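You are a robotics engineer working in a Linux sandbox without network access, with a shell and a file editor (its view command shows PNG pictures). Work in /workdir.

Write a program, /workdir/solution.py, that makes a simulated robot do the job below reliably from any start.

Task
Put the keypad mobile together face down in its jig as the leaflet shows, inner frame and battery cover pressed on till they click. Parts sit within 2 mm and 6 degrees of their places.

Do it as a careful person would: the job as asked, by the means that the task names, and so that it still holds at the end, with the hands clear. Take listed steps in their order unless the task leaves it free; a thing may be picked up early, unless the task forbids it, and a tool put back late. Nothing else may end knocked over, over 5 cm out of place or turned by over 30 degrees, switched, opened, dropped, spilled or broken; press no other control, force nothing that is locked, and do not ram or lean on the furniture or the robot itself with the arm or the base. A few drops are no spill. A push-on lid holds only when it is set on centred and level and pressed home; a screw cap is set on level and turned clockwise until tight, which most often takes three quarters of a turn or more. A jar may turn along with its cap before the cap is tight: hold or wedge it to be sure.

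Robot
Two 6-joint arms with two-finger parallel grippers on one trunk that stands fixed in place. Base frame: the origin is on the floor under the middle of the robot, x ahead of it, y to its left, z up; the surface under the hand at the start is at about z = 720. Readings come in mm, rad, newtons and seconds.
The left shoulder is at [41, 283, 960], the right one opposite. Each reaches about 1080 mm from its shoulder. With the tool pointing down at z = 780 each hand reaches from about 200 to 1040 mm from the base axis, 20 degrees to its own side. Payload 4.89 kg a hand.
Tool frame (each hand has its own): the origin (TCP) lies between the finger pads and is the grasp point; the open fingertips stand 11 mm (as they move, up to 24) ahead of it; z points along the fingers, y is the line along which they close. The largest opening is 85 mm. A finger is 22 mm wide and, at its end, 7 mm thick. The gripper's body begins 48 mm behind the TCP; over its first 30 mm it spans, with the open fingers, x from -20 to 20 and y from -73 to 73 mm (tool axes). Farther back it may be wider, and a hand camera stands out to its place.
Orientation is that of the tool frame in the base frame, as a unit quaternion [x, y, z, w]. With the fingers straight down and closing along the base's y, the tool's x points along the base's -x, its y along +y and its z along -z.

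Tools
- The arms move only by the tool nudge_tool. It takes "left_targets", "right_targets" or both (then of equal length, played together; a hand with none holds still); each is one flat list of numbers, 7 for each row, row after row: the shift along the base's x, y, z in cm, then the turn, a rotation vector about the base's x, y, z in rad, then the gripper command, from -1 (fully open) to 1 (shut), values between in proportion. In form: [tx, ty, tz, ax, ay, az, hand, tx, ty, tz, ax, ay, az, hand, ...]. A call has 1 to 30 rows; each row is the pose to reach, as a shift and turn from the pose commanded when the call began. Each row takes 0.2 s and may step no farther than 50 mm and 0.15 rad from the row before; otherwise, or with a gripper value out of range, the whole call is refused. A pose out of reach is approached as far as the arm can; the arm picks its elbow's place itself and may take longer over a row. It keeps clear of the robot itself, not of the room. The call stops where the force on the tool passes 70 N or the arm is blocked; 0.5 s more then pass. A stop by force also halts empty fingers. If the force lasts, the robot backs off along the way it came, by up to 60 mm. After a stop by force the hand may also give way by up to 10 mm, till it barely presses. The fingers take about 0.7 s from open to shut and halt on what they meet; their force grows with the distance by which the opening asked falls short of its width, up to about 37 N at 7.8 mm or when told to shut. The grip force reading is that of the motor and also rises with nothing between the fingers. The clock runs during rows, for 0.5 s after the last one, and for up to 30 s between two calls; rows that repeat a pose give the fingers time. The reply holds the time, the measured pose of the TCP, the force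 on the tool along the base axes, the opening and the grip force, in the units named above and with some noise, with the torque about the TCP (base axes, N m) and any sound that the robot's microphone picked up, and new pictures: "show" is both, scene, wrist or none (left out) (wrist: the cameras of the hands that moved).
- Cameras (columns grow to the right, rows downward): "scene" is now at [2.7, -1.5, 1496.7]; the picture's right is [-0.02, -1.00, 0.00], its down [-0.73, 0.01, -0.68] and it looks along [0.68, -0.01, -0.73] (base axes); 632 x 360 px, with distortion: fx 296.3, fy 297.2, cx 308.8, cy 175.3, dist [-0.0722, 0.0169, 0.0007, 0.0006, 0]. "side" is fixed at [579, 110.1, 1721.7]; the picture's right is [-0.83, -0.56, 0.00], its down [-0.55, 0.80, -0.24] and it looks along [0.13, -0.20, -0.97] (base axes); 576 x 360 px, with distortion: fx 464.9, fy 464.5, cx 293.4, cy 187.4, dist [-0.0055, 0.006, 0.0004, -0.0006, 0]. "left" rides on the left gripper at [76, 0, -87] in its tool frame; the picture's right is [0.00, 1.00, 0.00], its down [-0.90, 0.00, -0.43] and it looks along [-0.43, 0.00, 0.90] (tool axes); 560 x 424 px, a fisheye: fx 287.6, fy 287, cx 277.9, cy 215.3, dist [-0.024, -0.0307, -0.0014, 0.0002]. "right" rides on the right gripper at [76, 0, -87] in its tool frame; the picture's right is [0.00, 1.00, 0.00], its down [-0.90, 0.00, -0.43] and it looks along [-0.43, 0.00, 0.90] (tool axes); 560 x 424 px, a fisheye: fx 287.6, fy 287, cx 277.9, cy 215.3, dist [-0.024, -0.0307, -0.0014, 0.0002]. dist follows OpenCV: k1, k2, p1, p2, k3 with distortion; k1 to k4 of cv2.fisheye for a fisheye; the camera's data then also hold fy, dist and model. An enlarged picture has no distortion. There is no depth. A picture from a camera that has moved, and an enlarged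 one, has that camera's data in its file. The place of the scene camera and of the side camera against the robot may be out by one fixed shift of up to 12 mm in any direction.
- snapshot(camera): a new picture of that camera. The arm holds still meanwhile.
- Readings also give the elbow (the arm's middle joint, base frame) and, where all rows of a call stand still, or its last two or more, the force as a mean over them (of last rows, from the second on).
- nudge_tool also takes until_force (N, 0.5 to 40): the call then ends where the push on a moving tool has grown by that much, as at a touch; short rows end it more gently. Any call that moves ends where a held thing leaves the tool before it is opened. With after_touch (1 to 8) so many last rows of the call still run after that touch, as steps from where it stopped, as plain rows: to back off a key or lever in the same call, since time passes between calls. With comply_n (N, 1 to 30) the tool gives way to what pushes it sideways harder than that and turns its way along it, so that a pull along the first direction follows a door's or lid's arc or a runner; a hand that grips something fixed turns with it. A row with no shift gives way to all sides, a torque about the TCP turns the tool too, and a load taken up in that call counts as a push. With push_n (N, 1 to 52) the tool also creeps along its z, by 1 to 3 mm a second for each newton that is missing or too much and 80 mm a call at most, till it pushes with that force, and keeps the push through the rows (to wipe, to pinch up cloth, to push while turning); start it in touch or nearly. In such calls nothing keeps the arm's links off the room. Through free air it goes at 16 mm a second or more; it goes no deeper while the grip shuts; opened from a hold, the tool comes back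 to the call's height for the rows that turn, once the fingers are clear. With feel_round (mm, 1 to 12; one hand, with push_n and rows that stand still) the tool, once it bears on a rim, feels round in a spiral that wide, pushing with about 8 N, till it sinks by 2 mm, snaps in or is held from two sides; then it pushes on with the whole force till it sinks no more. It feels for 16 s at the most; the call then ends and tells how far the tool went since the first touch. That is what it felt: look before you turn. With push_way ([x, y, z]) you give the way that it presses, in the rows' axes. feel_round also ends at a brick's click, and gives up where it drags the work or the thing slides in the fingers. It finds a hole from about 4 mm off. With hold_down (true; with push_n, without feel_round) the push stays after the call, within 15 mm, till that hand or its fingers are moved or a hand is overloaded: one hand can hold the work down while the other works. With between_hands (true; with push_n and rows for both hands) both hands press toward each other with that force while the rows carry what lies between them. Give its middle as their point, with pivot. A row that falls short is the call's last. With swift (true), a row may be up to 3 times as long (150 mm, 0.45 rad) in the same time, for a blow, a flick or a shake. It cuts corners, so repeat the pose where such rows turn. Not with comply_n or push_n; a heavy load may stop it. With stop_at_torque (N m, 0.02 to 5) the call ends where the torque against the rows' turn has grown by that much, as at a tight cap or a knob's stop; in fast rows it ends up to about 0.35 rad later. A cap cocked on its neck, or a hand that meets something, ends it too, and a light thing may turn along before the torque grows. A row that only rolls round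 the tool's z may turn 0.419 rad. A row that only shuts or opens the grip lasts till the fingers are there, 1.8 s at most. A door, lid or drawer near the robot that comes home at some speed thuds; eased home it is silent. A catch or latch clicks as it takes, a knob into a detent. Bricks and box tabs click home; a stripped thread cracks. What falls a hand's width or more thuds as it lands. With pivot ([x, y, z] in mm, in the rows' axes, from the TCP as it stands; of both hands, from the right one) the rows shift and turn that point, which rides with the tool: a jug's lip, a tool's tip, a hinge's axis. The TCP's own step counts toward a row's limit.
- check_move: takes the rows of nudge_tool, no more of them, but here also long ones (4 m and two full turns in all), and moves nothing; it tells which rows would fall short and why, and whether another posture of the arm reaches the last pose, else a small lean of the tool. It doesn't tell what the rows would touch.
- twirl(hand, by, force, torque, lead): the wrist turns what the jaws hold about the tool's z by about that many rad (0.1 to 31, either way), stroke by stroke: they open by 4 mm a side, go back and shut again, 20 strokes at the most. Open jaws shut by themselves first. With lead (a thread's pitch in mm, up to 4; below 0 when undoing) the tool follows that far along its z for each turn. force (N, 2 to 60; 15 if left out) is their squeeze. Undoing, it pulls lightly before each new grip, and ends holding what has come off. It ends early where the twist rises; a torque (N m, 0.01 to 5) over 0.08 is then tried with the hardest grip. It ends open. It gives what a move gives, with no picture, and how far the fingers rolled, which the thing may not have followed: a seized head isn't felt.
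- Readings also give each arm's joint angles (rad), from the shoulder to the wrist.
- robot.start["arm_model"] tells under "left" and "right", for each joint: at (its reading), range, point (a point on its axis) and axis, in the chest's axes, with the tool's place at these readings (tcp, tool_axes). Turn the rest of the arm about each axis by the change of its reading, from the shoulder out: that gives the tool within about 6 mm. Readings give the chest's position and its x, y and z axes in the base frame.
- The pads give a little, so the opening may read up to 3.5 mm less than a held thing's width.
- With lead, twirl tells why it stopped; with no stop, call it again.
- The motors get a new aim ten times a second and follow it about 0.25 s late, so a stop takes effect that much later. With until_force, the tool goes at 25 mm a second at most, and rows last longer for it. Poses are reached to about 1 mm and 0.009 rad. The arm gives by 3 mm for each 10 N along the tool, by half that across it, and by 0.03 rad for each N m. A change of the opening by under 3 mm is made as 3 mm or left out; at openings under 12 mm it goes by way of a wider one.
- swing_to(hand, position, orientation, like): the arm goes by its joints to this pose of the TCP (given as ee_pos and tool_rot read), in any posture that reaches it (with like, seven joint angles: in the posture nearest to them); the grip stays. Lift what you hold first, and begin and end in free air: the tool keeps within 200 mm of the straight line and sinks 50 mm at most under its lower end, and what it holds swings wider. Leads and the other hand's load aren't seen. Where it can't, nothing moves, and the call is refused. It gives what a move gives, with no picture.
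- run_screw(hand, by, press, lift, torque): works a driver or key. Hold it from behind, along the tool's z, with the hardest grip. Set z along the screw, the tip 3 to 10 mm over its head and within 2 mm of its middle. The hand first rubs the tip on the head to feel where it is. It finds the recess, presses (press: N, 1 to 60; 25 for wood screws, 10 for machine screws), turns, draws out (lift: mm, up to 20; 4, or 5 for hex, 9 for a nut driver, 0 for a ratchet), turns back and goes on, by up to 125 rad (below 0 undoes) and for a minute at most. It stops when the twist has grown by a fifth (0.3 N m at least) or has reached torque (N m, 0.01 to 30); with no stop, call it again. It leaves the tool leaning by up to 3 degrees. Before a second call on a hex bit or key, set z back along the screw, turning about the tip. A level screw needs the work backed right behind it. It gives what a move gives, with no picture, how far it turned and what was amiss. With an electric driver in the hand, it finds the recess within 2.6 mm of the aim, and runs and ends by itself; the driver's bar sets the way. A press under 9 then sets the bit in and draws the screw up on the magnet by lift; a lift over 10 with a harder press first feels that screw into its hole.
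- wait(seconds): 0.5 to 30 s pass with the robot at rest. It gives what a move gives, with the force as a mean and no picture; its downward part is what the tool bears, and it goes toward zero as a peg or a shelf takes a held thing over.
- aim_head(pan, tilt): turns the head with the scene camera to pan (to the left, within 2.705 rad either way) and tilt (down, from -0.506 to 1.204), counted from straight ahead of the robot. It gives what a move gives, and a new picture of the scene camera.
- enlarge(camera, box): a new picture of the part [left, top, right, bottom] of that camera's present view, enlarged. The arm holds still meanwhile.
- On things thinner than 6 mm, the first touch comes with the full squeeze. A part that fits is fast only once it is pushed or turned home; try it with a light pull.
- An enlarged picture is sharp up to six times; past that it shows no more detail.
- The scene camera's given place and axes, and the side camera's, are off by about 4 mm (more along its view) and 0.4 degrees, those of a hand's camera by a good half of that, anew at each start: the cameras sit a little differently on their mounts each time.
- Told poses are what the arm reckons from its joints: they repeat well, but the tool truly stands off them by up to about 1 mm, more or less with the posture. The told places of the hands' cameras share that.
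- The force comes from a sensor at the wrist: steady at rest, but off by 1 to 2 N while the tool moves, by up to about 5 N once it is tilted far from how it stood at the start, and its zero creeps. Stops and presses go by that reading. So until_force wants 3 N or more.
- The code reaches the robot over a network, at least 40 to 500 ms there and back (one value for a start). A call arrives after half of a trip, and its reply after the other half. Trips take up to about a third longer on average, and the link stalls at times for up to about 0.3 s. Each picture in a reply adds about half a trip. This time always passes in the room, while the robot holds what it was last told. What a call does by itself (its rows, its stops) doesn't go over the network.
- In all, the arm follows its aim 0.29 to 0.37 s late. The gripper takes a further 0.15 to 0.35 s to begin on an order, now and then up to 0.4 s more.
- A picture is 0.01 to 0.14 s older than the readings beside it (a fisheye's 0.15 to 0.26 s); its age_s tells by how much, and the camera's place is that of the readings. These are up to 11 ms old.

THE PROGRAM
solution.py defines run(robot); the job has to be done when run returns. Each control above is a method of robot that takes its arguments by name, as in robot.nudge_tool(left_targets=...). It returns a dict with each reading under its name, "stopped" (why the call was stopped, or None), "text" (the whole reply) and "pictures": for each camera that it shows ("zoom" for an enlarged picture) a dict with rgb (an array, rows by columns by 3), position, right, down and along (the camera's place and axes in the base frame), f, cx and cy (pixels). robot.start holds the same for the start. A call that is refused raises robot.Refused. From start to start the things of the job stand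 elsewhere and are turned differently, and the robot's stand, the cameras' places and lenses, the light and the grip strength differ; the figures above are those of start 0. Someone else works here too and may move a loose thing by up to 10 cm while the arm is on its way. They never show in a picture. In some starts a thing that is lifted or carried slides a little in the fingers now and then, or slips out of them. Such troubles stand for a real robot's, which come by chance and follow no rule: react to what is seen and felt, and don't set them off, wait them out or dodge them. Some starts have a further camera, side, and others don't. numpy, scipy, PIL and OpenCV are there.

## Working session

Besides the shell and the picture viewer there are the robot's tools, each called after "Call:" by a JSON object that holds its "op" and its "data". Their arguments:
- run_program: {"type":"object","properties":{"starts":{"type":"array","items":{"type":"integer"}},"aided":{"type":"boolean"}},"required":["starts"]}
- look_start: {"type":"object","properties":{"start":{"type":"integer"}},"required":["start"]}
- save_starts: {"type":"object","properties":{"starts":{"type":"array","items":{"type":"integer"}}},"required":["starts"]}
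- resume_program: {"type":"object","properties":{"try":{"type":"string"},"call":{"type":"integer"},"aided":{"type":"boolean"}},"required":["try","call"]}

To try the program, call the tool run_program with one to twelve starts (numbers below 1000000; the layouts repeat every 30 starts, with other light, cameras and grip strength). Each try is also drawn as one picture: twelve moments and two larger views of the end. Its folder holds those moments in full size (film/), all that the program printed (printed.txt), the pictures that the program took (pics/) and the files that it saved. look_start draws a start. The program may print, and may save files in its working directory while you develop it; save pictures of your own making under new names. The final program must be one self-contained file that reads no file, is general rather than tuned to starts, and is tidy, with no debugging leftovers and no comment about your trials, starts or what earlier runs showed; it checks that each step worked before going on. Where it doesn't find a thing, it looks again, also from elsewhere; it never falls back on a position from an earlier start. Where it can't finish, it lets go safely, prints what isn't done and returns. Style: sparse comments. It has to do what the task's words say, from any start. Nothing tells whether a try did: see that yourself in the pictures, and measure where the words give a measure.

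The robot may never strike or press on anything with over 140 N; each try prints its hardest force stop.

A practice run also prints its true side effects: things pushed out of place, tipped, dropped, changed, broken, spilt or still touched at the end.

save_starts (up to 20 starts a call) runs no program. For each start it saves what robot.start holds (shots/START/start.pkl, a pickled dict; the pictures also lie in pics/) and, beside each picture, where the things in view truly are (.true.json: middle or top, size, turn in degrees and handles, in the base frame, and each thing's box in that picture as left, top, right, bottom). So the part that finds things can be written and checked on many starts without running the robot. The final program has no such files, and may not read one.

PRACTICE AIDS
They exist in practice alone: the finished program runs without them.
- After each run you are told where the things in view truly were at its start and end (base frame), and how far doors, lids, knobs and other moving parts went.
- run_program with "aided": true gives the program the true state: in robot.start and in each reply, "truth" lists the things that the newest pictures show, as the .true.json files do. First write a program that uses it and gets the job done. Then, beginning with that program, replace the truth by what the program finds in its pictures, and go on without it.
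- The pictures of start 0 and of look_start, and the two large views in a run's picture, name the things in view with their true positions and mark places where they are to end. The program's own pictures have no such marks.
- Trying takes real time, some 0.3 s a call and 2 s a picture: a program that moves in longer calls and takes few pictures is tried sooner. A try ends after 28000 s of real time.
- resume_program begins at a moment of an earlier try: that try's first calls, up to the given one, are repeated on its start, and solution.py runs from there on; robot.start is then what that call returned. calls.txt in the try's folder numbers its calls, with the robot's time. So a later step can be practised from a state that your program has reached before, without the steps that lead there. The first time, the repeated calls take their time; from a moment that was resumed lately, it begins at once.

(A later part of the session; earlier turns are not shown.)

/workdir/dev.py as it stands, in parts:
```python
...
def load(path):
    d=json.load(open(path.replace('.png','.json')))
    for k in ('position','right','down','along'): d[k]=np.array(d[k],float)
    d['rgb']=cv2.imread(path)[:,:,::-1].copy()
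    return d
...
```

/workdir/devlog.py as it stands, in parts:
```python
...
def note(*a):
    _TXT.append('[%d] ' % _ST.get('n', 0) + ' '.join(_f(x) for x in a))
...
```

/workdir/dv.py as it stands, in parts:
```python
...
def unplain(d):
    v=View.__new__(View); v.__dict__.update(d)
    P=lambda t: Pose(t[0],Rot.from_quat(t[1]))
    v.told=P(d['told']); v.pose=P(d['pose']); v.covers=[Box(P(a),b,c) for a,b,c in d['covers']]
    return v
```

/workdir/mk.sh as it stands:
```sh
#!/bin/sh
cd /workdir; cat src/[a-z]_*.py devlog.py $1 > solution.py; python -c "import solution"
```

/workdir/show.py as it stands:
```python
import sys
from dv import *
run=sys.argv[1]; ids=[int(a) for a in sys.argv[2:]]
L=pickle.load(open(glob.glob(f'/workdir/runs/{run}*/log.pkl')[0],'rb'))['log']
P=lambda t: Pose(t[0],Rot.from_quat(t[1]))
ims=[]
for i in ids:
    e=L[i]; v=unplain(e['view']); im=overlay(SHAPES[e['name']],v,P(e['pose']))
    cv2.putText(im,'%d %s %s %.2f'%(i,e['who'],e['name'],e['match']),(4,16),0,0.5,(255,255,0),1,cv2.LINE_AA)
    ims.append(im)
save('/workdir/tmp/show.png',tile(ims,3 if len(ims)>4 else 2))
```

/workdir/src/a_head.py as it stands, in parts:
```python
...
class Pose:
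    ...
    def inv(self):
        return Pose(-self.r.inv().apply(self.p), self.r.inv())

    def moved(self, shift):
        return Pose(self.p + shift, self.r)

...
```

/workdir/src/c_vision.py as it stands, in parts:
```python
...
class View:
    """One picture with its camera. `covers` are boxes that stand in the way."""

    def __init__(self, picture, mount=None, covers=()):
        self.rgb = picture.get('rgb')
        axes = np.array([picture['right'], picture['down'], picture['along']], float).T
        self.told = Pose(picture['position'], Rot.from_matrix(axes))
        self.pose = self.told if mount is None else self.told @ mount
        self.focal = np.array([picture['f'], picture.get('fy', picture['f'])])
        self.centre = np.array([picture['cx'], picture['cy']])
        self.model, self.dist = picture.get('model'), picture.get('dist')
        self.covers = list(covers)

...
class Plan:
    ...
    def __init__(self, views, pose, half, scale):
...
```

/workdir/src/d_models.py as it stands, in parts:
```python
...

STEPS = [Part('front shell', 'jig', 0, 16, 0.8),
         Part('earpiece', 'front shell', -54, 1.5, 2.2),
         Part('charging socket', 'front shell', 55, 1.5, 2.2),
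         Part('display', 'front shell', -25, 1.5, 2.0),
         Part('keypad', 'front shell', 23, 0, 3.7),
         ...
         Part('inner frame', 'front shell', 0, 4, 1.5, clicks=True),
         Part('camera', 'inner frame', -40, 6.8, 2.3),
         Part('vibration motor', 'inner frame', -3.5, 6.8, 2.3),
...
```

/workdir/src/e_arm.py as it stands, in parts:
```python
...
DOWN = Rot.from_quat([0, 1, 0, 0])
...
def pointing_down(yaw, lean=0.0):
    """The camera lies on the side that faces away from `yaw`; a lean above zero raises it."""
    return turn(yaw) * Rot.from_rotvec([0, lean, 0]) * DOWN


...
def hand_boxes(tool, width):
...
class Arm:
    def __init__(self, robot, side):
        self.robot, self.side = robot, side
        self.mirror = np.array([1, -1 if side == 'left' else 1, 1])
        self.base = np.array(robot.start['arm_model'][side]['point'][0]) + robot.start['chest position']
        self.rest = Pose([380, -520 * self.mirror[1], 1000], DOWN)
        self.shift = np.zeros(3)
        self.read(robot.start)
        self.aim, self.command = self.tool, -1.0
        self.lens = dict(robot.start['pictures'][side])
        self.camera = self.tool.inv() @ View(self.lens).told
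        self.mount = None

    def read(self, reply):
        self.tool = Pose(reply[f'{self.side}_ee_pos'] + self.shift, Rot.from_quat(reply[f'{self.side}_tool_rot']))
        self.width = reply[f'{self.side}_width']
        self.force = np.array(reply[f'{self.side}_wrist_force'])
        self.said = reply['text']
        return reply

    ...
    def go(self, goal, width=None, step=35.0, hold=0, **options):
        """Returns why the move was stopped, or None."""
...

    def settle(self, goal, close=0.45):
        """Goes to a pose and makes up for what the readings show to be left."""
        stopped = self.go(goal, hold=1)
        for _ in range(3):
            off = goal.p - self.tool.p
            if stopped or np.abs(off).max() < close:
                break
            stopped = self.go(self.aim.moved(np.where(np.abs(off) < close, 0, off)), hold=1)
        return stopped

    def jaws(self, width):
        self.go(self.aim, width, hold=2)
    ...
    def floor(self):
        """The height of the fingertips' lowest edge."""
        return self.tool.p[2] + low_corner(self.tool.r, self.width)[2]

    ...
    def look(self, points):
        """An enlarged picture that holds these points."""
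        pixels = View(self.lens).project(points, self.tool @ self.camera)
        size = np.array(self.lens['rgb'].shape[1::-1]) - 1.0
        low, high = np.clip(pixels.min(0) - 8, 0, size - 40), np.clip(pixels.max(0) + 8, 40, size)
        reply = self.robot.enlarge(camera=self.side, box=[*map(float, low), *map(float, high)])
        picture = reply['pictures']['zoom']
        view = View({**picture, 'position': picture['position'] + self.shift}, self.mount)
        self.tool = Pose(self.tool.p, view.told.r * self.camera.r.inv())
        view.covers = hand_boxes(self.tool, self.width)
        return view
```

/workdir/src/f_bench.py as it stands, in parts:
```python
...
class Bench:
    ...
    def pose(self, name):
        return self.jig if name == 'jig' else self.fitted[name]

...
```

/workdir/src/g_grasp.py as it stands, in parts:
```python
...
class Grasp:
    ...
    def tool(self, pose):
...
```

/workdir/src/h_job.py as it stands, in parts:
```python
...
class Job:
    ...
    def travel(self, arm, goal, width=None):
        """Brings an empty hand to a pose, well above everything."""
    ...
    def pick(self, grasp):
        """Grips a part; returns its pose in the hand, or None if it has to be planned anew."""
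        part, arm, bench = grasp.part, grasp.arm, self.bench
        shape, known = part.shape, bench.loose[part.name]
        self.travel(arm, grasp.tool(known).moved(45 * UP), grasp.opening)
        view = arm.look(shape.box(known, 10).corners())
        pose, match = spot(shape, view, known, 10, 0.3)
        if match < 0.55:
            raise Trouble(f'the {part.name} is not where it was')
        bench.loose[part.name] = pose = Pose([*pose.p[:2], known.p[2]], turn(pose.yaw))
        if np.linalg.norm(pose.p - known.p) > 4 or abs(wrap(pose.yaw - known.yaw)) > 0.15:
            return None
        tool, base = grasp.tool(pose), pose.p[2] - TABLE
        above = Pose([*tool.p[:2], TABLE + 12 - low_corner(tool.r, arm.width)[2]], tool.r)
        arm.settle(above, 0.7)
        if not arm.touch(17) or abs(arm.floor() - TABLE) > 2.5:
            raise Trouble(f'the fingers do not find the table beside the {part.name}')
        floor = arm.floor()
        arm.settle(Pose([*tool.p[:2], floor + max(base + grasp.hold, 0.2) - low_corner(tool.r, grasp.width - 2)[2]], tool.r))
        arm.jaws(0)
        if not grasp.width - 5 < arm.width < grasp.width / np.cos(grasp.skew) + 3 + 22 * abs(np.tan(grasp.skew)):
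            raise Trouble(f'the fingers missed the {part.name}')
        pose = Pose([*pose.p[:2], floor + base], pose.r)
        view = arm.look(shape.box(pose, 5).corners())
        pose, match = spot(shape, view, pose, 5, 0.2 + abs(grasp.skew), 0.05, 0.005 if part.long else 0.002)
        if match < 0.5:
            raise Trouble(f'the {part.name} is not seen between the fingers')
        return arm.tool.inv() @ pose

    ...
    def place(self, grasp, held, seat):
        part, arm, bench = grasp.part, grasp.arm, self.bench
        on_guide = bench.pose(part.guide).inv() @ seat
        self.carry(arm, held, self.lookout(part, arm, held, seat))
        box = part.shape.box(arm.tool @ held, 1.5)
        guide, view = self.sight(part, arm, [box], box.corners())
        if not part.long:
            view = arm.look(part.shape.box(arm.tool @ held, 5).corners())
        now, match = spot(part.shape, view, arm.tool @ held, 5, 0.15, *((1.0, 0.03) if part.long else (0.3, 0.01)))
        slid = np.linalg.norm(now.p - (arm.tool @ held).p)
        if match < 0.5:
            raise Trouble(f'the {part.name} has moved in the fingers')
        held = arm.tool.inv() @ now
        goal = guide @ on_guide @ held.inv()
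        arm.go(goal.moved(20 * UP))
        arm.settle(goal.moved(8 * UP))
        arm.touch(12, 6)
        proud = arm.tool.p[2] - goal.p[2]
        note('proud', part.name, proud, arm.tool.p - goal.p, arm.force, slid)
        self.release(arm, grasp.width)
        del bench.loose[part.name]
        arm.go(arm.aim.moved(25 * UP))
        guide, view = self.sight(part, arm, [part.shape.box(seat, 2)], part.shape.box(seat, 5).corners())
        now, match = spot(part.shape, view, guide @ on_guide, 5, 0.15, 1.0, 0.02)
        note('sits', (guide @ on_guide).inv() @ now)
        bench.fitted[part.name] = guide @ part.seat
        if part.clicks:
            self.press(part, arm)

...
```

Call:
{"op": "resume_program", "data": {"try": "011_start0", "call": 112}}

```text
start 0: the program ran to its end; ended at 379 s after 148 calls; force stops 0; side effects: kp port on the floor; picture: runs/013_start0/film.png
truly, at the start (base frame, mm): blue front shell middle [709.0, -133.0, 725.0], turned 4.0 degrees; red earpiece middle [814.0, 245.0, 722.0], turned -19.0 degrees; silver charging socket middle [533.0, -44.0, 722.0], turned -48.0 degrees; white display middle [928.0, 146.0, 722.0], turned 146.0 degrees; grey keypad middle [911.0, 249.0, 723.0], turned 83.0 degrees; green main board middle [888.0, 41.0, 730.0], turned -82.0 degrees; yellow torch lamp middle [612.0, -190.0, 723.0], turned 129.0 degrees; black phone camera middle [939.0, -180.0, 723.0], turned -93.0 degrees; gold vibration motor middle [936.0, -72.0, 723.0], turned -107.0 degrees; orange ringer middle [827.0, -126.0, 723.0], turned 133.0 degrees; keypad mobile battery middle [787.0, -278.0, 723.0], turned 12.0 degrees; grey inner frame middle [671.0, 188.0, 725.0], turned 8.0 degrees; blue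 battery cover middle [661.0, 314.0, 724.0], turned -168.0 degrees; return label middle [823.0, 355.0, 795.0], turned -90.0 degrees; brown mailer right inner wall middle [672.0, 417.0, 721.0], turned to 0.0 degrees (shut 90.0, open 0.0); brown mailer right wall top middle [672.0, 449.0, 721.0], turned to 0.0 degrees (shut 90.0, open 0.0)
truly, at the end (base frame, mm): blue front shell middle [790.0, 20.0, 741.0], turned -90.0 degrees; red earpiece middle [791.0, 73.0, 740.0], turned -90.0 degrees; silver charging socket middle [535.0, 116.0, 2.0], turned 52.0 degrees; white display middle [928.0, 146.0, 722.0], turned 146.0 degrees; grey keypad middle [911.0, 249.0, 723.0], turned 83.0 degrees; green main board middle [888.0, 41.0, 730.0], turned -82.0 degrees; yellow torch lamp middle [612.0, -190.0, 723.0], turned 129.0 degrees; black phone camera middle [939.0, -180.0, 723.0], turned -93.0 degrees; gold vibration motor middle [936.0, -72.0, 723.0], turned -107.0 degrees; orange ringer middle [827.0, -126.0, 723.0], turned 133.0 degrees; keypad mobile battery middle [787.0, -278.0, 723.0], turned 12.0 degrees; grey inner frame middle [671.0, 188.0, 725.0], turned 8.0 degrees; blue battery cover middle [661.0, 314.0, 724.0], turned -168.0 degrees
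truly, parts that move: brown mailer right inner wall turns from 90 (shut) to 0 (open) degrees: 0 at the start, 0 to 0 on the way, 0 at the end; brown mailer right wall top turns from 90 (shut) to 0 (open) degrees: 0 at the start, 0 to 0 on the way, 0 at the end; brown mailer right front ear turns from 90 (shut) to 0 (open) degrees: -0 at the start, -0 to -0 on the way, -0 at the end; brown mailer front wall turns from 90 (shut) to 0 (open) degrees: 0 at the start, 0 to 0 on the way, 0 at the end; brown mailer right outer wall turns from 90 (shut) to 0 (open) degrees: -0 at the start, -0 to -0 on the way, -0 at the end
real 119s cpu 5s
```

```bash
cd /workdir && cat runs/013_start0/notes.txt
```

```text
[116]   spot#0 experiment charging socket [533.63 -44.84 720.01] y-48.0 t0.0 d [0.76 0.36 0.01] m 1.00
[116] moved [0.76 0.36 0.01] 3.40
[124]   spot#1 experiment charging socket [532.53 -46.   720.01] y-48.1 t0.4 d [-1.1  -1.16  0.01] m 1.00
[126]   spot#2 experiment charging socket [532.54 -45.7  723.95] y-47.6 t0.2 d [-1.09 -0.86 -0.05] m 1.00
[126] TEST -7.50 2.60 0 h 2.71 floor 719.76 w 14.10 14.10
[130]   spot#3 experiment charging socket [532.36 -45.66 720.02] y-48.0 t0.0 d [-1.27 -0.82  0.02] m 0.96
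[130] moved [-1.27 -0.82  0.02] -0.01
[138]   spot#4 experiment charging socket [531.93 -46.58 719.95] y-47.4 t0.4 d [-0.43 -0.92 -0.05] m 1.00
[140]   spot#5 experiment charging socket [531.9  -46.57 723.92] y-47.5 t0.5 d [-0.46 -0.9  -0.08] m 1.00
[140] TEST -7.50 2.20 0 h 1.87 floor 720.10 w 14.10 14.10
[144]   spot#6 experiment charging socket [531.6  -46.51 719.97] y-47.7 t0.0 d [-0.76 -0.84 -0.03] m 0.98
[144] moved [-0.76 -0.84 -0.03] 0.33
[155]   spot#7 experiment charging socket [531.73 -46.68 719.95] y-47.5 t0.8 d [ 0.13 -0.17 -0.05] m 0.98
[157]   spot#8 experiment charging socket [531.45 -46.54 723.91] y-47.6 t0.2 d [-0.15 -0.03 -0.09] m 1.00
[157] TEST -7.50 2.60 1 h 2.74 floor 719.93 w 14.10 14.10
[161]   spot#9 experiment charging socket [531.05 -46.89 719.99] y-47.9 t0.0 d [-0.55 -0.38 -0.01] m 0.98
[161] moved [-0.55 -0.38 -0.01] -0.21
[169]   spot#10 experiment charging socket [531.05 -46.89 720.  ] y-47.9 t0.0 d [0. 0. 0.] m 0.00
[171]   spot#11 experiment charging socket [531.05 -46.89 724.  ] y-47.9 t0.0 d [0. 0. 0.] m 0.00
[171] TEST -5 2.60 0 h 3.37 floor 720.11 w 0.00 0.00
[175]   spot#12 experiment charging socket [524.85 -53.86 720.02] y-52.0 t0.0 d [-6.2  -6.97  0.02] m 1.00
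[175] moved [-6.2  -6.97  0.02] -4.05
[177]   spot#13 experiment charging socket [525.05 -53.39 719.97] y-52.1 t0.0 d [ 0.2   0.47 -0.03] m 1.00
[177] moved [ 0.2   0.47 -0.03] -0.09
[185]   spot#14 experiment charging socket [525.13 -54.17 719.97] y-52.4 t1.0 d [ 0.08 -0.78 -0.03] m 0.99
[187]   spot#15 experiment charging socket [524.63 -53.68 723.9 ] y-52.4 t1.2 d [-0.42 -0.29 -0.1 ] m 1.00
[187] TEST 0 2.60 0 h 2.31 floor 720.26 w 14.10 14.10
[191]   spot#16 experiment charging socket [525.26 -53.46 720.  ] y-52.2 t0.0 d [ 0.21 -0.07 -0.  ] m 1.00
[191] moved [ 0.21 -0.07 -0.  ] -0.16
[195]   STOP stopped in row 1 (left hand): the held thing left the tool; the commanded pose is now the measured one
[195]   SOUND heard: thud
[196]   spot#17 experiment charging socket [525.26 -53.46 720.  ] y-52.2 t0.0 d [0. 0. 0.] m 0.00
[198]   spot#18 experiment charging socket [525.26 -53.46 724.  ] y-52.2 t0.0 d [0. 0. 0.] m 0.00
[198] TEST 0 3.20 0 h 3.01 floor 720.06 w 0.00 0.00
[202]   spot#19 experiment charging socket [523.38 -56.02 720.  ] y-51.8 t0.0 d [-1.88 -2.56 -0.  ] m 0.44
[202] moved [-1.88 -2.56 -0.  ] 0.40
[208]   spot#20 experiment charging socket [523.38 -56.02 720.  ] y-51.8 t0.0 d [0. 0. 0.] m 0.00
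[210]   spot#21 experiment charging socket [523.38 -56.02 724.  ] y-51.8 t0.0 d [0. 0. 0.] m 0.00
[210] TEST 0 3.80 0 h 4.12 floor 719.86 w 0.00 0.00
[214]   spot#22 experiment charging socket [503.11 -57.72 720.  ] y-90.3 t0.0 d [-20.27  -1.7    0.  ] m 0.33
[214] moved [-20.27  -1.7    0.  ] -38.46
[218]   spot#23 experiment charging socket [492.86 -75.63 720.  ] y-90.2 t0.0 d [-10.25 -17.92   0.  ] m 0.28
[218] moved [-10.25 -17.92   0.  ] 0.05
[224]   spot#24 experiment charging socket [492.86 -75.63 720.  ] y-90.2 t0.0 d [0. 0. 0.] m 0.00
[226]   spot#25 experiment charging socket [492.86 -75.63 724.  ] y-90.2 t0.0 d [0. 0. 0.] m 0.00
[226] TEST -7.50 1.60 0 h 1.51 floor 720.26 w 0.00 0.00
[232]   spot#26 experiment charging socket [491.47 -96.26 720.  ] y-90.1 t0.0 d [ -1.39 -20.63  -0.  ] m 0.25
[232] moved [ -1.39 -20.63  -0.  ] 0.13
[236]   spot#27 experiment charging socket [ 491.34 -114.    720.  ] y-90.0 t0.0 d [ -0.13 -17.74  -0.  ] m 0.25
[236] moved [ -0.13 -17.74  -0.  ] 0.13
[243]   spot#28 experiment charging socket [ 492.22 -111.61  720.  ] y-72.9 t0.0 d [ 0.88  2.4  -0.  ] m 0.10
[245]   spot#29 experiment charging socket [ 491.4  -108.61  724.  ] y-77.3 t0.0 d [ 0.06  5.4  -0.  ] m 0.07
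[245] TEST 7.50 2.60 0 h 2.82 floor 719.86 w 0.00 0.00
[249]   spot#30 experiment charging socket [ 482.63 -118.17  720.  ] y-90.2 t0.0 d [-8.71 -4.17  0.  ] m 0.21
[249] moved [-8.71 -4.17  0.  ] -0.22
[251]   spot#31 experiment charging socket [ 490.4  -121.72  720.  ] y-89.8 t0.0 d [ 7.78 -3.55 -0.  ] m 0.26
[251] moved [ 7.78 -3.55 -0.  ] 0.33
[256]   spot#32 experiment charging socket [ 490.4  -121.72  720.  ] y-89.8 t0.0 d [0. 0. 0.] m 0.00
[258]   spot#33 experiment charging socket [ 490.4  -121.72  724.  ] y-89.8 t0.0 d [0. 0. 0.] m 0.00
[258] TEST 0 2.20 0 h 2.01 floor 719.96 w 0.00 0.00
```

```bash
cd /workdir && cat > tmp/x2.py <<'EOF'
RESUME=('011',112)
def experiment(job):
    arm=job.arms[0]; r=job.robot
    job.travel(arm,Pose([600,100,800],DOWN),20)
    def mv(d,n=2,**k):
        p=arm.tool.p
        arm.read(r.nudge_tool(left_targets=[d[0]/10,d[1]/10,d[2]/10,0,0,0,arm.command]*n,**k))
        return arm.tool.p-p
    for step in (0.1,0.3,-0.3,0.6,-0.6):
        p=arm.tool.p
        note('z',step,np.array([(mv([0,0,step]),arm.tool.p-p)[1] for _ in range(10)]).T)
    p=arm.tool.p
    note('zero',np.array([(mv([0,0,0]),arm.tool.p-p)[1] for _ in range(6)]).T)
    p=arm.tool.p
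    note('x',np.array([(mv([0.3,0,0]),arm.tool.p-p)[1] for _ in range(10)]).T)
    p=arm.tool.p
    note('updown3',np.array([(mv([0,0,3*(-1)**k]),arm.tool.p-p)[1] for k in range(10)]).T)
    p=arm.tool.p
    note('until',np.array([(mv([0,0,-0.3],until_force=5),arm.tool.p-p)[1] for k in range(10)]).T)
EOF
./mk.sh tmp/x2.py
```

```text
(no output)
```

Call:
{"op": "resume_program", "data": {"try": "011_start0", "call": 112}}

```text
start 0: the program ran to its end; ended at 312 s after 89 calls; force stops 0; side effects: none; picture: runs/014_start0/film.png
truly, at the start (base frame, mm): blue front shell middle [709.0, -133.0, 725.0], turned 4.0 degrees; red earpiece middle [814.0, 245.0, 722.0], turned -19.0 degrees; silver charging socket middle [533.0, -44.0, 722.0], turned -48.0 degrees; white display middle [928.0, 146.0, 722.0], turned 146.0 degrees; grey keypad middle [911.0, 249.0, 723.0], turned 83.0 degrees; green main board middle [888.0, 41.0, 730.0], turned -82.0 degrees; yellow torch lamp middle [612.0, -190.0, 723.0], turned 129.0 degrees; black phone camera middle [939.0, -180.0, 723.0], turned -93.0 degrees; gold vibration motor middle [936.0, -72.0, 723.0], turned -107.0 degrees; orange ringer middle [827.0, -126.0, 723.0], turned 133.0 degrees; keypad mobile battery middle [787.0, -278.0, 723.0], turned 12.0 degrees; grey inner frame middle [671.0, 188.0, 725.0], turned 8.0 degrees; blue battery cover middle [661.0, 314.0, 724.0], turned -168.0 degrees; return label middle [823.0, 355.0, 795.0], turned -90.0 degrees; brown mailer right inner wall middle [672.0, 417.0, 721.0], turned to 0.0 degrees (shut 90.0, open 0.0); brown mailer right wall top middle [672.0, 449.0, 721.0], turned to 0.0 degrees (shut 90.0, open 0.0)
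truly, at the end (base frame, mm): blue front shell middle [790.0, 20.0, 741.0], turned -90.0 degrees; red earpiece middle [791.0, 73.0, 740.0], turned -90.0 degrees; silver charging socket middle [533.0, -44.0, 722.0], turned -48.0 degrees; white display middle [928.0, 146.0, 722.0], turned 146.0 degrees; grey keypad middle [911.0, 249.0, 723.0], turned 83.0 degrees; green main board middle [888.0, 41.0, 730.0], turned -82.0 degrees; yellow torch lamp middle [612.0, -190.0, 723.0], turned 129.0 degrees; black phone camera middle [939.0, -180.0, 723.0], turned -93.0 degrees; gold vibration motor middle [936.0, -72.0, 723.0], turned -107.0 degrees; orange ringer middle [827.0, -126.0, 723.0], turned 133.0 degrees; keypad mobile battery middle [787.0, -278.0, 723.0], turned 12.0 degrees; grey inner frame middle [671.0, 188.0, 725.0], turned 8.0 degrees; blue battery cover middle [661.0, 314.0, 724.0], turned -168.0 degrees; brown mailer right inner wall middle [672.0, 417.0, 721.0], turned to 0.0 degrees (shut 90.0, open 0.0); return label middle [823.0, 355.0, 795.0], turned -90.0 degrees; brown mailer right wall top middle [672.0, 449.0, 721.0], turned to 0.0 degrees (shut 90.0, open 0.0)
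truly, parts that move: brown mailer right inner wall turns from 90 (shut) to 0 (open) degrees: 0 at the start, 0 to 0 on the way, 0 at the end; brown mailer right wall top turns from 90 (shut) to 0 (open) degrees: 0 at the start, 0 to 0 on the way, 0 at the end
real 53s cpu 0s
```

```bash
cd /workdir && cat runs/014_start0/notes.txt
```

```text
[125] z 0.10 [[ 0.   0.   0.   0.   0.   0.   0.1  0.1  0.1  0.1]
 [ 0.   0.   0.   0.   0.   0.  -0.1 -0.1 -0.1 -0.1]
 [ 0.1  0.   0.   0.   0.   0.   0.8  0.7  0.7  0.7]]
[135] z 0.30 [[ 0.  -0.1 -0.1 -0.1  0.   0.   0.  -0.1 -0.1 -0.1]
 [ 0.   0.1  0.1  0.1  0.   0.   0.   0.1  0.1  0.1]
 [ 0.   0.9  0.9  0.9  2.1  2.1  2.1  2.8  2.7  2.7]]
[145] z -0.30 [[ 0.   0.   0.   0.2  0.2  0.2  0.1  0.1  0.1  0. ]
 [ 0.   0.   0.   0.   0.   0.   0.   0.   0.  -0.1]
 [ 0.   0.   0.  -0.9 -0.8 -0.8 -1.3 -1.3 -1.3 -2.7]]
[155] z 0.60 [[ 0.1  0.1  0.1  0.   0.1  0.2  0.3  0.   0.   0.2]
 [-0.1 -0.1 -0.1 -0.1 -0.2 -0.2 -0.2 -0.1 -0.1 -0.1]
 [ 1.4  1.4  2.2  2.2  3.1  4.3  4.3  5.1  5.1  6.2]]
[165] z -0.60 [[ 0.   0.  -0.2 -0.3 -0.1 -0.1 -0.1 -0.2 -0.2 -0.2]
 [ 0.   0.  -0.2 -0.2  0.   0.   0.   0.   0.   0. ]
 [-0.1 -0.8 -2.3 -2.3 -3.  -3.  -4.1 -5.1 -5.2 -6.1]]
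[171] zero [[0.  0.  0.  0.  0.  0. ]
 [0.  0.  0.  0.  0.  0. ]
 [0.1 0.1 0.1 0.1 0.1 0.1]]
[181] x [[ 0.   0.   1.1  1.1  1.1  2.   2.   2.   2.   3. ]
 [ 0.   0.  -0.2 -0.2 -0.2  0.1  0.1  0.1  0.1 -0.1]
 [ 0.   0.  -0.1 -0.1 -0.1 -0.1 -0.1 -0.1 -0.1  0. ]]
[191] updown3 [[-0.1  0.2  0.  -0.1 -0.1  0.1  0.2  0.  -0.1  0.1]
 [-0.1  0.8 -0.2  0.9  0.7  0.8  0.8  0.8  0.7  0.7]
 [ 3.1  0.1  3.2  0.2  3.1  0.2  3.   0.   3.   0.4]]
[201] until [[-0.1  0.   0.   0.   0.  -0.1 -0.1 -0.1 -0.1 -0.1]
 [ 0.   0.1  0.1  0.1  0.1  0.   0.   0.  -0.2 -0.2]
 [ 0.  -1.  -1.  -1.  -1.  -2.1 -2.1 -2.1 -3.2 -3.2]]
```

```bash
cd /workdir && python show.py 011 8 9 11 13 && cat runs/011_start0/pics/074_zoom.json && python - <<'EOF'
from dv import *
np.set_printoptions(precision=2, suppress=True, linewidth=200)
L=pickle.load(open(glob.glob(f'/workdir/runs/011*/log.pkl')[0],'rb'))['log']
P=lambda t: Pose(t[0],Rot.from_quat(t[1]))
for i in (9,11,15,17,19):
    e=L[i]; v=unplain(e['view']); q=v.pose.inv()@P(e['pose']); tool=v.covers[0].pose
    print(i,q.p,(tool.inv()@P(e['pose'])).p, (tool.inv()@v.told).p)
EOF
```

```text
{"position": [633.7, -140.4, 827.6], "right": [-0.0592, 0.9983, 0.0003], "down": [0.9006, 0.0533, 0.4313], "along": [0.4305, 0.0258, -0.9022], "f": 508.5, "cx": 274.4, "cy": 227.0, "age_s": 0.198}9 [ -2.38  22.29 131.31] [ 0.32 -0.81 21.45] [ 75.7   -1.01 -86.58]
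11 [ -2.43  22.44 130.65] [-0.92  0.34 20.43] [ 74.32   0.19 -86.93]
15 [  0.56  22.85 131.5 ] [-0.06  0.27 25.15] [ 75.93   0.41 -85.96]
17 [  0.58  27.76 136.45] [-6.91  0.42 27.52] [ 75.65   0.58 -85.95]
19 [  0.57  27.88 137.08] [-7.22  0.55 27.5 ] [ 75.72   0.71 -86.48]
```

View /workdir/tmp/show.png

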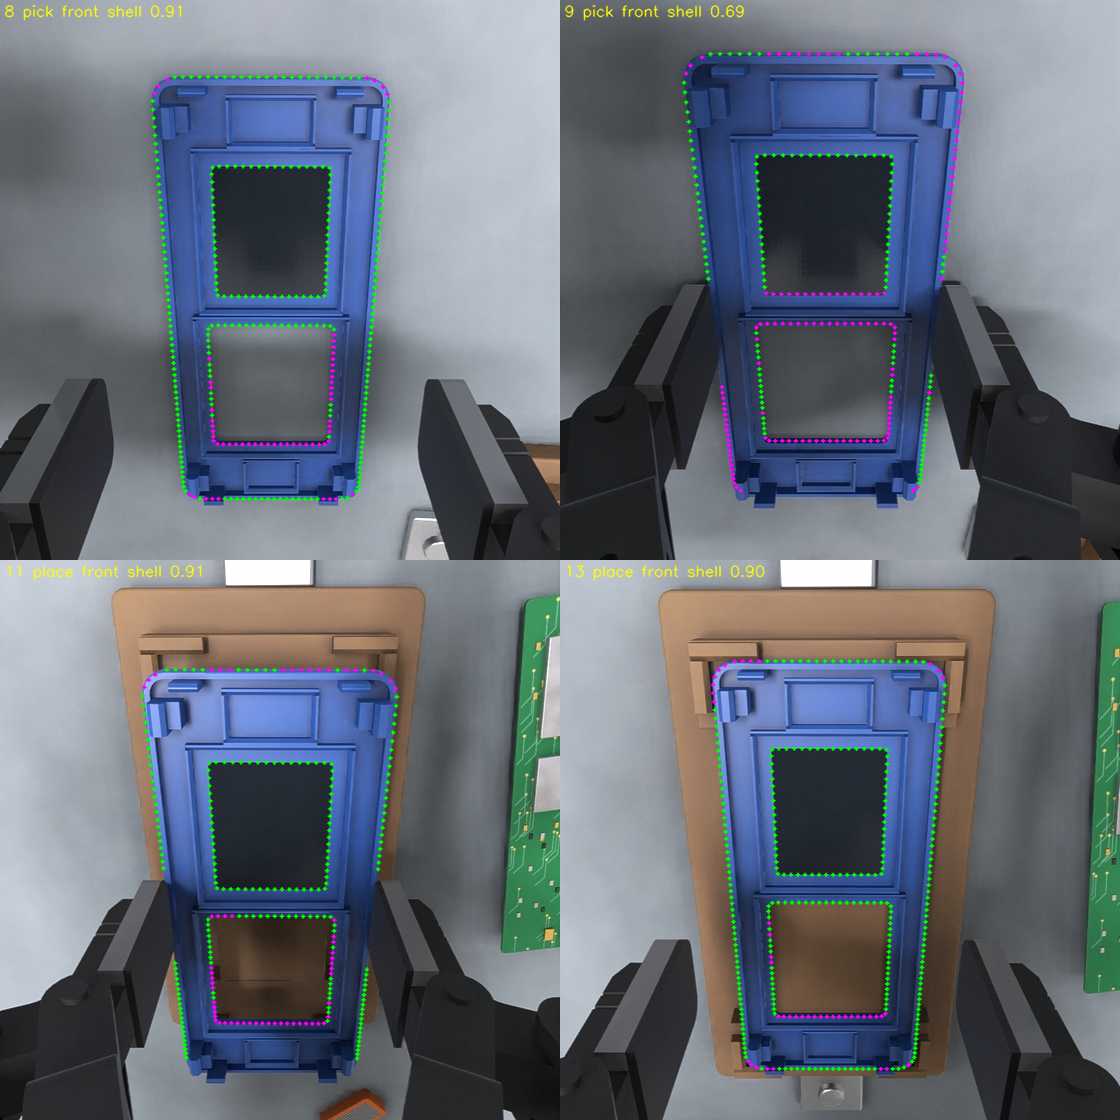

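```bash
cd /workdir && cat > tmp/x3.py <<'EOF'
RESUME=('011',112)
def experiment(job):
    r=job.robot
    for arm in job.arms:
        s=arm.side
        note(s,'shift',arm.shift,'camera',arm.camera.p,'mount',arm.mount.p,arm.mount.r.as_rotvec()*1000)
        for p,yaw in (((700,0,860),0),((700,0,860),1.57),((700,0,860),-1.57),((850,0,860),0),((600,150,800),0),((600,-150,800),0)):
            job.travel(arm,Pose(p,pointing_down(yaw)),40)
            t0=arm.tool.moved(-arm.shift)
            e=r.enlarge(camera=s,box=[100,100,300,300])
            w=r.wait(seconds=0.5); arm.read(w); t1=arm.tool.moved(-arm.shift)
            c=View(e['pictures']['zoom']).told
            n=r.snapshot(camera=s); c2=View(n['pictures'][s]).told
            note(p,yaw,'moved',t1.p-t0.p,'cam',(t1.inv()@c).p,(t1.r.inv()*c.r*arm.camera.r.inv()).as_rotvec()*1000,'snap',c2.p-c.p)
    note(list(e.keys()),list(n.keys()))
EOF
./mk.sh tmp/x3.py
```

```text
(no output)
```

Call:
{"op": "resume_program", "data": {"try": "011_start0", "call": 112}}

```text
start 0: the program ran to its end; ended at 293 s after 67 calls; force stops 0; side effects: none; picture: runs/015_start0/film.png
truly, at the start (base frame, mm): blue front shell middle [709.0, -133.0, 725.0], turned 4.0 degrees; red earpiece middle [814.0, 245.0, 722.0], turned -19.0 degrees; silver charging socket middle [533.0, -44.0, 722.0], turned -48.0 degrees; white display middle [928.0, 146.0, 722.0], turned 146.0 degrees; grey keypad middle [911.0, 249.0, 723.0], turned 83.0 degrees; green main board middle [888.0, 41.0, 730.0], turned -82.0 degrees; yellow torch lamp middle [612.0, -190.0, 723.0], turned 129.0 degrees; black phone camera middle [939.0, -180.0, 723.0], turned -93.0 degrees; gold vibration motor middle [936.0, -72.0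, 723.0], turned -107.0 degrees; orange ringer middle [827.0, -126.0, 723.0], turned 133.0 degrees; keypad mobile battery middle [787.0, -278.0, 723.0], turned 12.0 degrees; grey inner frame middle [671.0, 188.0, 725.0], turned 8.0 degrees; blue battery cover middle [661.0, 314.0, 724.0], turned -168.0 degrees; return label middle [823.0, 355.0, 795.0], turned -90.0 degrees; brown mailer right inner wall middle [672.0, 417.0, 721.0], turned to 0.0 degrees (shut 90.0, open 0.0); brown mailer right wall top middle [672.0, 449.0, 721.0], turned to 0.0 degrees (shut 90.0, open 0.0)
truly, at the end (base frame, mm): blue front shell middle [790.0, 20.0, 741.0], turned -90.0 degrees; silver charging socket middle [533.0, -44.0, 722.0], turned -48.0 degrees; white display middle [928.0, 146.0, 722.0], turned 146.0 degrees; grey keypad middle [911.0, 249.0, 723.0], turned 83.0 degrees; green main board middle [888.0, 41.0, 730.0], turned -82.0 degrees; yellow torch lamp middle [612.0, -190.0, 723.0], turned 129.0 degrees; black phone camera middle [939.0, -180.0, 723.0], turned -93.0 degrees; gold vibration motor middle [936.0, -72.0, 723.0], turned -107.0 degrees; orange ringer middle [827.0, -126.0, 723.0], turned 133.0 degrees; keypad mobile battery middle [787.0, -278.0, 723.0], turned 12.0 degrees; grey inner frame middle [671.0, 188.0, 725.0], turned 8.0 degrees; blue battery cover middle [661.0, 314.0, 724.0], turned -168.0 degrees; brown mailer right front ear middle [587.0, 490.0, 721.0], turned to -0.0 degrees (shut 90.0, open 0.0); main board rest middle [888.0, 41.0, 724.0], turned -82.0 degrees; brown mailer front wall middle [586.0, 610.0, 721.0], turned to 0.0 degrees (shut 90.0, open 0.0); brown mailer left front ear middle [587.0, 730.0, 721.0], turned to -0.0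 degrees (shut 90.0, open 0.0)
truly, parts that move: brown mailer right inner wall turns from 90 (shut) to 0 (open) degrees: 0 at the start, 0 to 0 on the way, 0 at the end; brown mailer right wall top turns from 90 (shut) to 0 (open) degrees: 0 at the start, 0 to 0 on the way, 0 at the end; brown mailer right front ear turns from 90 (shut) to 0 (open) degrees: -0 at the start, -0 to -0 on the way, -0 at the end; brown mailer front wall turns from 90 (shut) to 0 (open) degrees: 0 at the start, 0 to 0 on the way, 0 at the end; brown mailer right outer wall turns from 90 (shut) to 0 (open) degrees: -0 at the start, -0 to -0 on the way, -0 at the end; brown mailer left front ear turns from 90 (shut) to 0 (open) degrees: -0 at the start, -0 to -0 on the way, -0 at the end
real 61s cpu 1s
```

```bash
cd /workdir && cat runs/015_start0/notes.txt
```

```text
[112] left shift [ 0.85 -0.64  0.92] camera [ 76.2   0.1 -86.2] mount [-0.29 -1.99  1.49] [-0.81 -0.72  3.34]
[118] (700, 0, 860) 0 moved [0. 0. 0.] cam [ 76.47  -0.21 -86.35] [ 0.56 -0.4  -0.55] snap [0. 0. 0.]
[123] (700, 0, 860) 1.57 moved [0.1 0.  0. ] cam [ 75.95   0.67 -86.08] [-2.07 -1.94 -0.8 ] snap [0. 0. 0.]
[129] (700, 0, 860) -1.57 moved [0. 0. 0.] cam [ 75.3   -0.77 -86.1 ] [ 0.87 -1.75 -0.64] snap [0. 0. 0.]
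[134] (850, 0, 860) 0 moved [0. 0. 0.] cam [ 76.1    0.09 -86.2 ] [ 0.94  0.31 -1.54] snap [0. 0. 0.]
[139] (600, 150, 800) 0 moved [0.1 0.  0.1] cam [ 76.4   -0.11 -86.  ] [ 0.73  0.36 -1.26] snap [0.1 0.1 0.1]
[145] (600, -150, 800) 0 moved [ 0.1 -0.1  0.2] cam [ 76.1    0.19 -86.3 ] [ 0.69  0.67 -2.01] snap [ 0.1 -0.1  0.1]
[145] right shift [-0.85  0.64 -0.  ] camera [ 75.92  -0.95 -86.95] mount [ 2.31 -0.74 -1.36] [-1.29  2.61 -5.01]
[152] (700, 0, 860) 0 moved [0. 0. 0.] cam [ 75.65  -1.31 -86.8 ] [0.05 0.95 0.4 ] snap [0. 0. 0.]
[157] (700, 0, 860) 1.57 moved [ 0.   0.  -0.1] cam [ 76.76  -0.04 -86.52] [-1.1  -0.96  0.07] snap [0. 0. 0.]
[163] (700, 0, 860) -1.57 moved [ 0.   0.  -0.1] cam [ 74.66  -0.03 -86.71] [ 0.51 -2.53 -0.82] snap [ 0.   0.  -0.1]
[168] (850, 0, 860) 0 moved [0. 0. 0.] cam [ 75.8  -1.2 -86.7] [-0.17 -0.38  0.47] snap [0. 0. 0.]
[173] (600, 150, 800) 0 moved [0.1 0.  0. ] cam [ 75.8  -1.  -86.6] [-0.48 -0.03  0.45] snap [0. 0. 0.]
[179] (600, -150, 800) 0 moved [0.1 0.  0.2] cam [ 75.82  -1.08 -86.35] [ 0.2  -0.36 -1.32] snap [0.  0.  0.2]
[179] ['stopped', 'text', '2.23 times; it has an f, cx and cy of its own', 'pictures'] ['stopped', 'text', 'taken', 'pictures']
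```

```bash
cd /workdir && cat > ed.py <<'EOF'
def sub(path, a, b):
    path='/workdir/'+path
    s=open(path).read(); assert s.count(a)==1,(path,a,s.count(a)); open(path,'w').write(s.replace(a,b))
EOF
python - <<'EOF'
from ed import sub
e='src/e_arm.py'
sub(e,'''        picture = reply['pictures']['zoom']
        view = View({**picture, 'position': picture['position'] + self.shift}, self.mount)
        self.tool = Pose(self.tool.p, view.told.r * self.camera.r.inv())
        view.covers = hand_boxes(self.tool, self.width)
        return view''','''        view = View(reply['pictures']['zoom'])
        self.tool = Pose(self.tool.p, view.told.r * self.camera.r.inv())
        view.told = self.tool @ self.camera
        view.pose = view.told @ self.mount
        view.covers = hand_boxes(self.tool, self.width)
        return view''')
sub(e,"self.mount = None","self.mount = Pose([0, 0, 0])")
sub(e,'''        stopped = self.go(goal, hold=1)
        for _ in range(3):
            off = goal.p - self.tool.p
            if stopped or np.abs(off).max() < close:
                break
            stopped = self.go(self.aim.moved(np.where(np.abs(off) < close, 0, off)), hold=1)
        return stopped
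''','''        stopped = self.go(goal, hold=1)
        for _ in range(5):
            off = goal.p - self.tool.p
            wrong = (off < -close) | (off > [close, close, close + 0.2])
            if stopped or not wrong.any():
                break
            stopped = self.go(self.aim.moved(0.7 * off * wrong), hold=1)
        return stopped
''')
sub(e,"close=0.45","close=0.55")
c='src/c_vision.py'
sub(c,"def __init__(self, picture, mount=None, covers=()):","def __init__(self, picture, covers=()):")
sub(c,'''        self.told = Pose(picture['position'], Rot.from_matrix(axes))
        self.pose = self.told if mount is None else self.told @ mount
''','''        self.pose = self.told = Pose(picture['position'], Rot.from_matrix(axes))
''')
d='src/d_models.py'
s=open(d).read()
s=s.replace("0, 16, 0.8)","0, 16, 0.5)").replace("1.5, 2.2)","1.5, 1.2)").replace("1.5, 2.0)","1.5, 1.0)").replace("0, 3.7)","0, 2.7)").replace("6.8, 2.3)","6.8, 1.4)")
open(d,'w').write(s)
h='src/h_job.py'
sub(h,"        pose = Pose([*pose.p[:2], floor + base], pose.r)\n","        note('gripped', arm.width, 'h', arm.floor() - floor - base, 'floor', floor)\n        pose = Pose([*pose.p[:2], floor + base], pose.r)\n")
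sub(h,"        held = arm.tool.inv() @ now\n","        note('held', held, '->', arm.tool.inv() @ now)\n        held = arm.tool.inv() @ now\n")
sub(h,"arm.settle(above, 0.7)","arm.settle(above, 0.8)")
EOF
./mk.sh
```

```text
(no output)
```

Call:
{"op": "run_program", "data": {"starts": [0]}}

```text
start 0: the program ran to its end; ended at 353 s after 213 calls; force stops 0; side effects: none; picture: runs/016_start0/film.png
truly, at the start (base frame, mm): blue front shell middle [709.0, -133.0, 725.0], turned 4.0 degrees; red earpiece middle [814.0, 245.0, 722.0], turned -19.0 degrees; silver charging socket middle [533.0, -44.0, 722.0], turned -48.0 degrees; white display middle [928.0, 146.0, 722.0], turned 146.0 degrees; grey keypad middle [911.0, 249.0, 723.0], turned 83.0 degrees; green main board middle [888.0, 41.0, 730.0], turned -82.0 degrees; yellow torch lamp middle [612.0, -190.0, 723.0], turned 129.0 degrees; black phone camera middle [939.0, -180.0, 723.0], turned -93.0 degrees; gold vibration motor middle [936.0, -72.0, 723.0], turned -107.0 degrees; orange ringer middle [827.0, -126.0, 723.0], turned 133.0 degrees; keypad mobile battery middle [787.0, -278.0, 723.0], turned 12.0 degrees; grey inner frame middle [671.0, 188.0, 725.0], turned 8.0 degrees; blue battery cover middle [661.0, 314.0, 724.0], turned -168.0 degrees; return label middle [823.0, 355.0, 795.0], turned -90.0 degrees; brown mailer right inner wall middle [672.0, 417.0, 721.0], turned to 0.0 degrees (shut 90.0, open 0.0); brown mailer right wall top middle [672.0, 449.0, 721.0], turned to 0.0 degrees (shut 90.0, open 0.0)
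truly, at the end (base frame, mm): blue front shell middle [790.0, 19.0, 741.0], turned -90.0 degrees; red earpiece middle [791.0, 73.0, 740.0], turned -90.0 degrees; silver charging socket middle [791.0, -36.0, 740.0], turned -90.0 degrees; white display middle [791.0, 44.0, 740.0], turned -90.0 degrees; grey keypad middle [790.0, -4.0, 740.0], turned -90.0 degrees; green main board middle [791.0, 19.0, 745.0], turned -90.0 degrees; yellow torch lamp middle [612.0, -190.0, 723.0], turned 129.0 degrees; black phone camera middle [939.0, -180.0, 723.0], turned -93.0 degrees; gold vibration motor middle [936.0, -72.0, 723.0], turned -107.0 degrees; orange ringer middle [827.0, -126.0, 723.0], turned 133.0 degrees; keypad mobile battery middle [787.0, -278.0, 723.0], turned 12.0 degrees; grey inner frame middle [671.0, 188.0, 725.0], turned 8.0 degrees; blue battery cover middle [661.0, 314.0, 724.0], turned -168.0 degrees; brown mailer right front ear middle [587.0, 490.0, 721.0], turned to -0.0 degrees (shut 90.0, open 0.0); brown mailer front wall middle [586.0, 610.0, 721.0], turned to 0.0 degrees (shut 90.0, open 0.0); brown mailer right outer wall middle [672.0, 482.0, 721.0], turned to -0.0 degrees (shut 90.0, open 0.0)
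truly, parts that move: brown mailer right inner wall turns from 90 (shut) to 0 (open) degrees: 0 at the start, 0 to 0 on the way, 0 at the end; brown mailer right wall top turns from 90 (shut) to 0 (open) degrees: 0 at the start, 0 to 0 on the way, 0 at the end; brown mailer right front ear turns from 90 (shut) to 0 (open) degrees: -0 at the start, -0 to -0 on the way, -0 at the end; brown mailer front wall turns from 90 (shut) to 0 (open) degrees: 0 at the start, 0 to 0 on the way, 0 at the end; brown mailer right outer wall turns from 90 (shut) to 0 (open) degrees: -0 at the start, -0 to -0 on the way, -0 at the end; brown mailer right lid wing turns from 90 (shut) to 0 (open) degrees: 0 at the start, 0 to 0 on the way, 0 at the end
Not done: the inner frame is not where it was
real 297s cpu 45s
```

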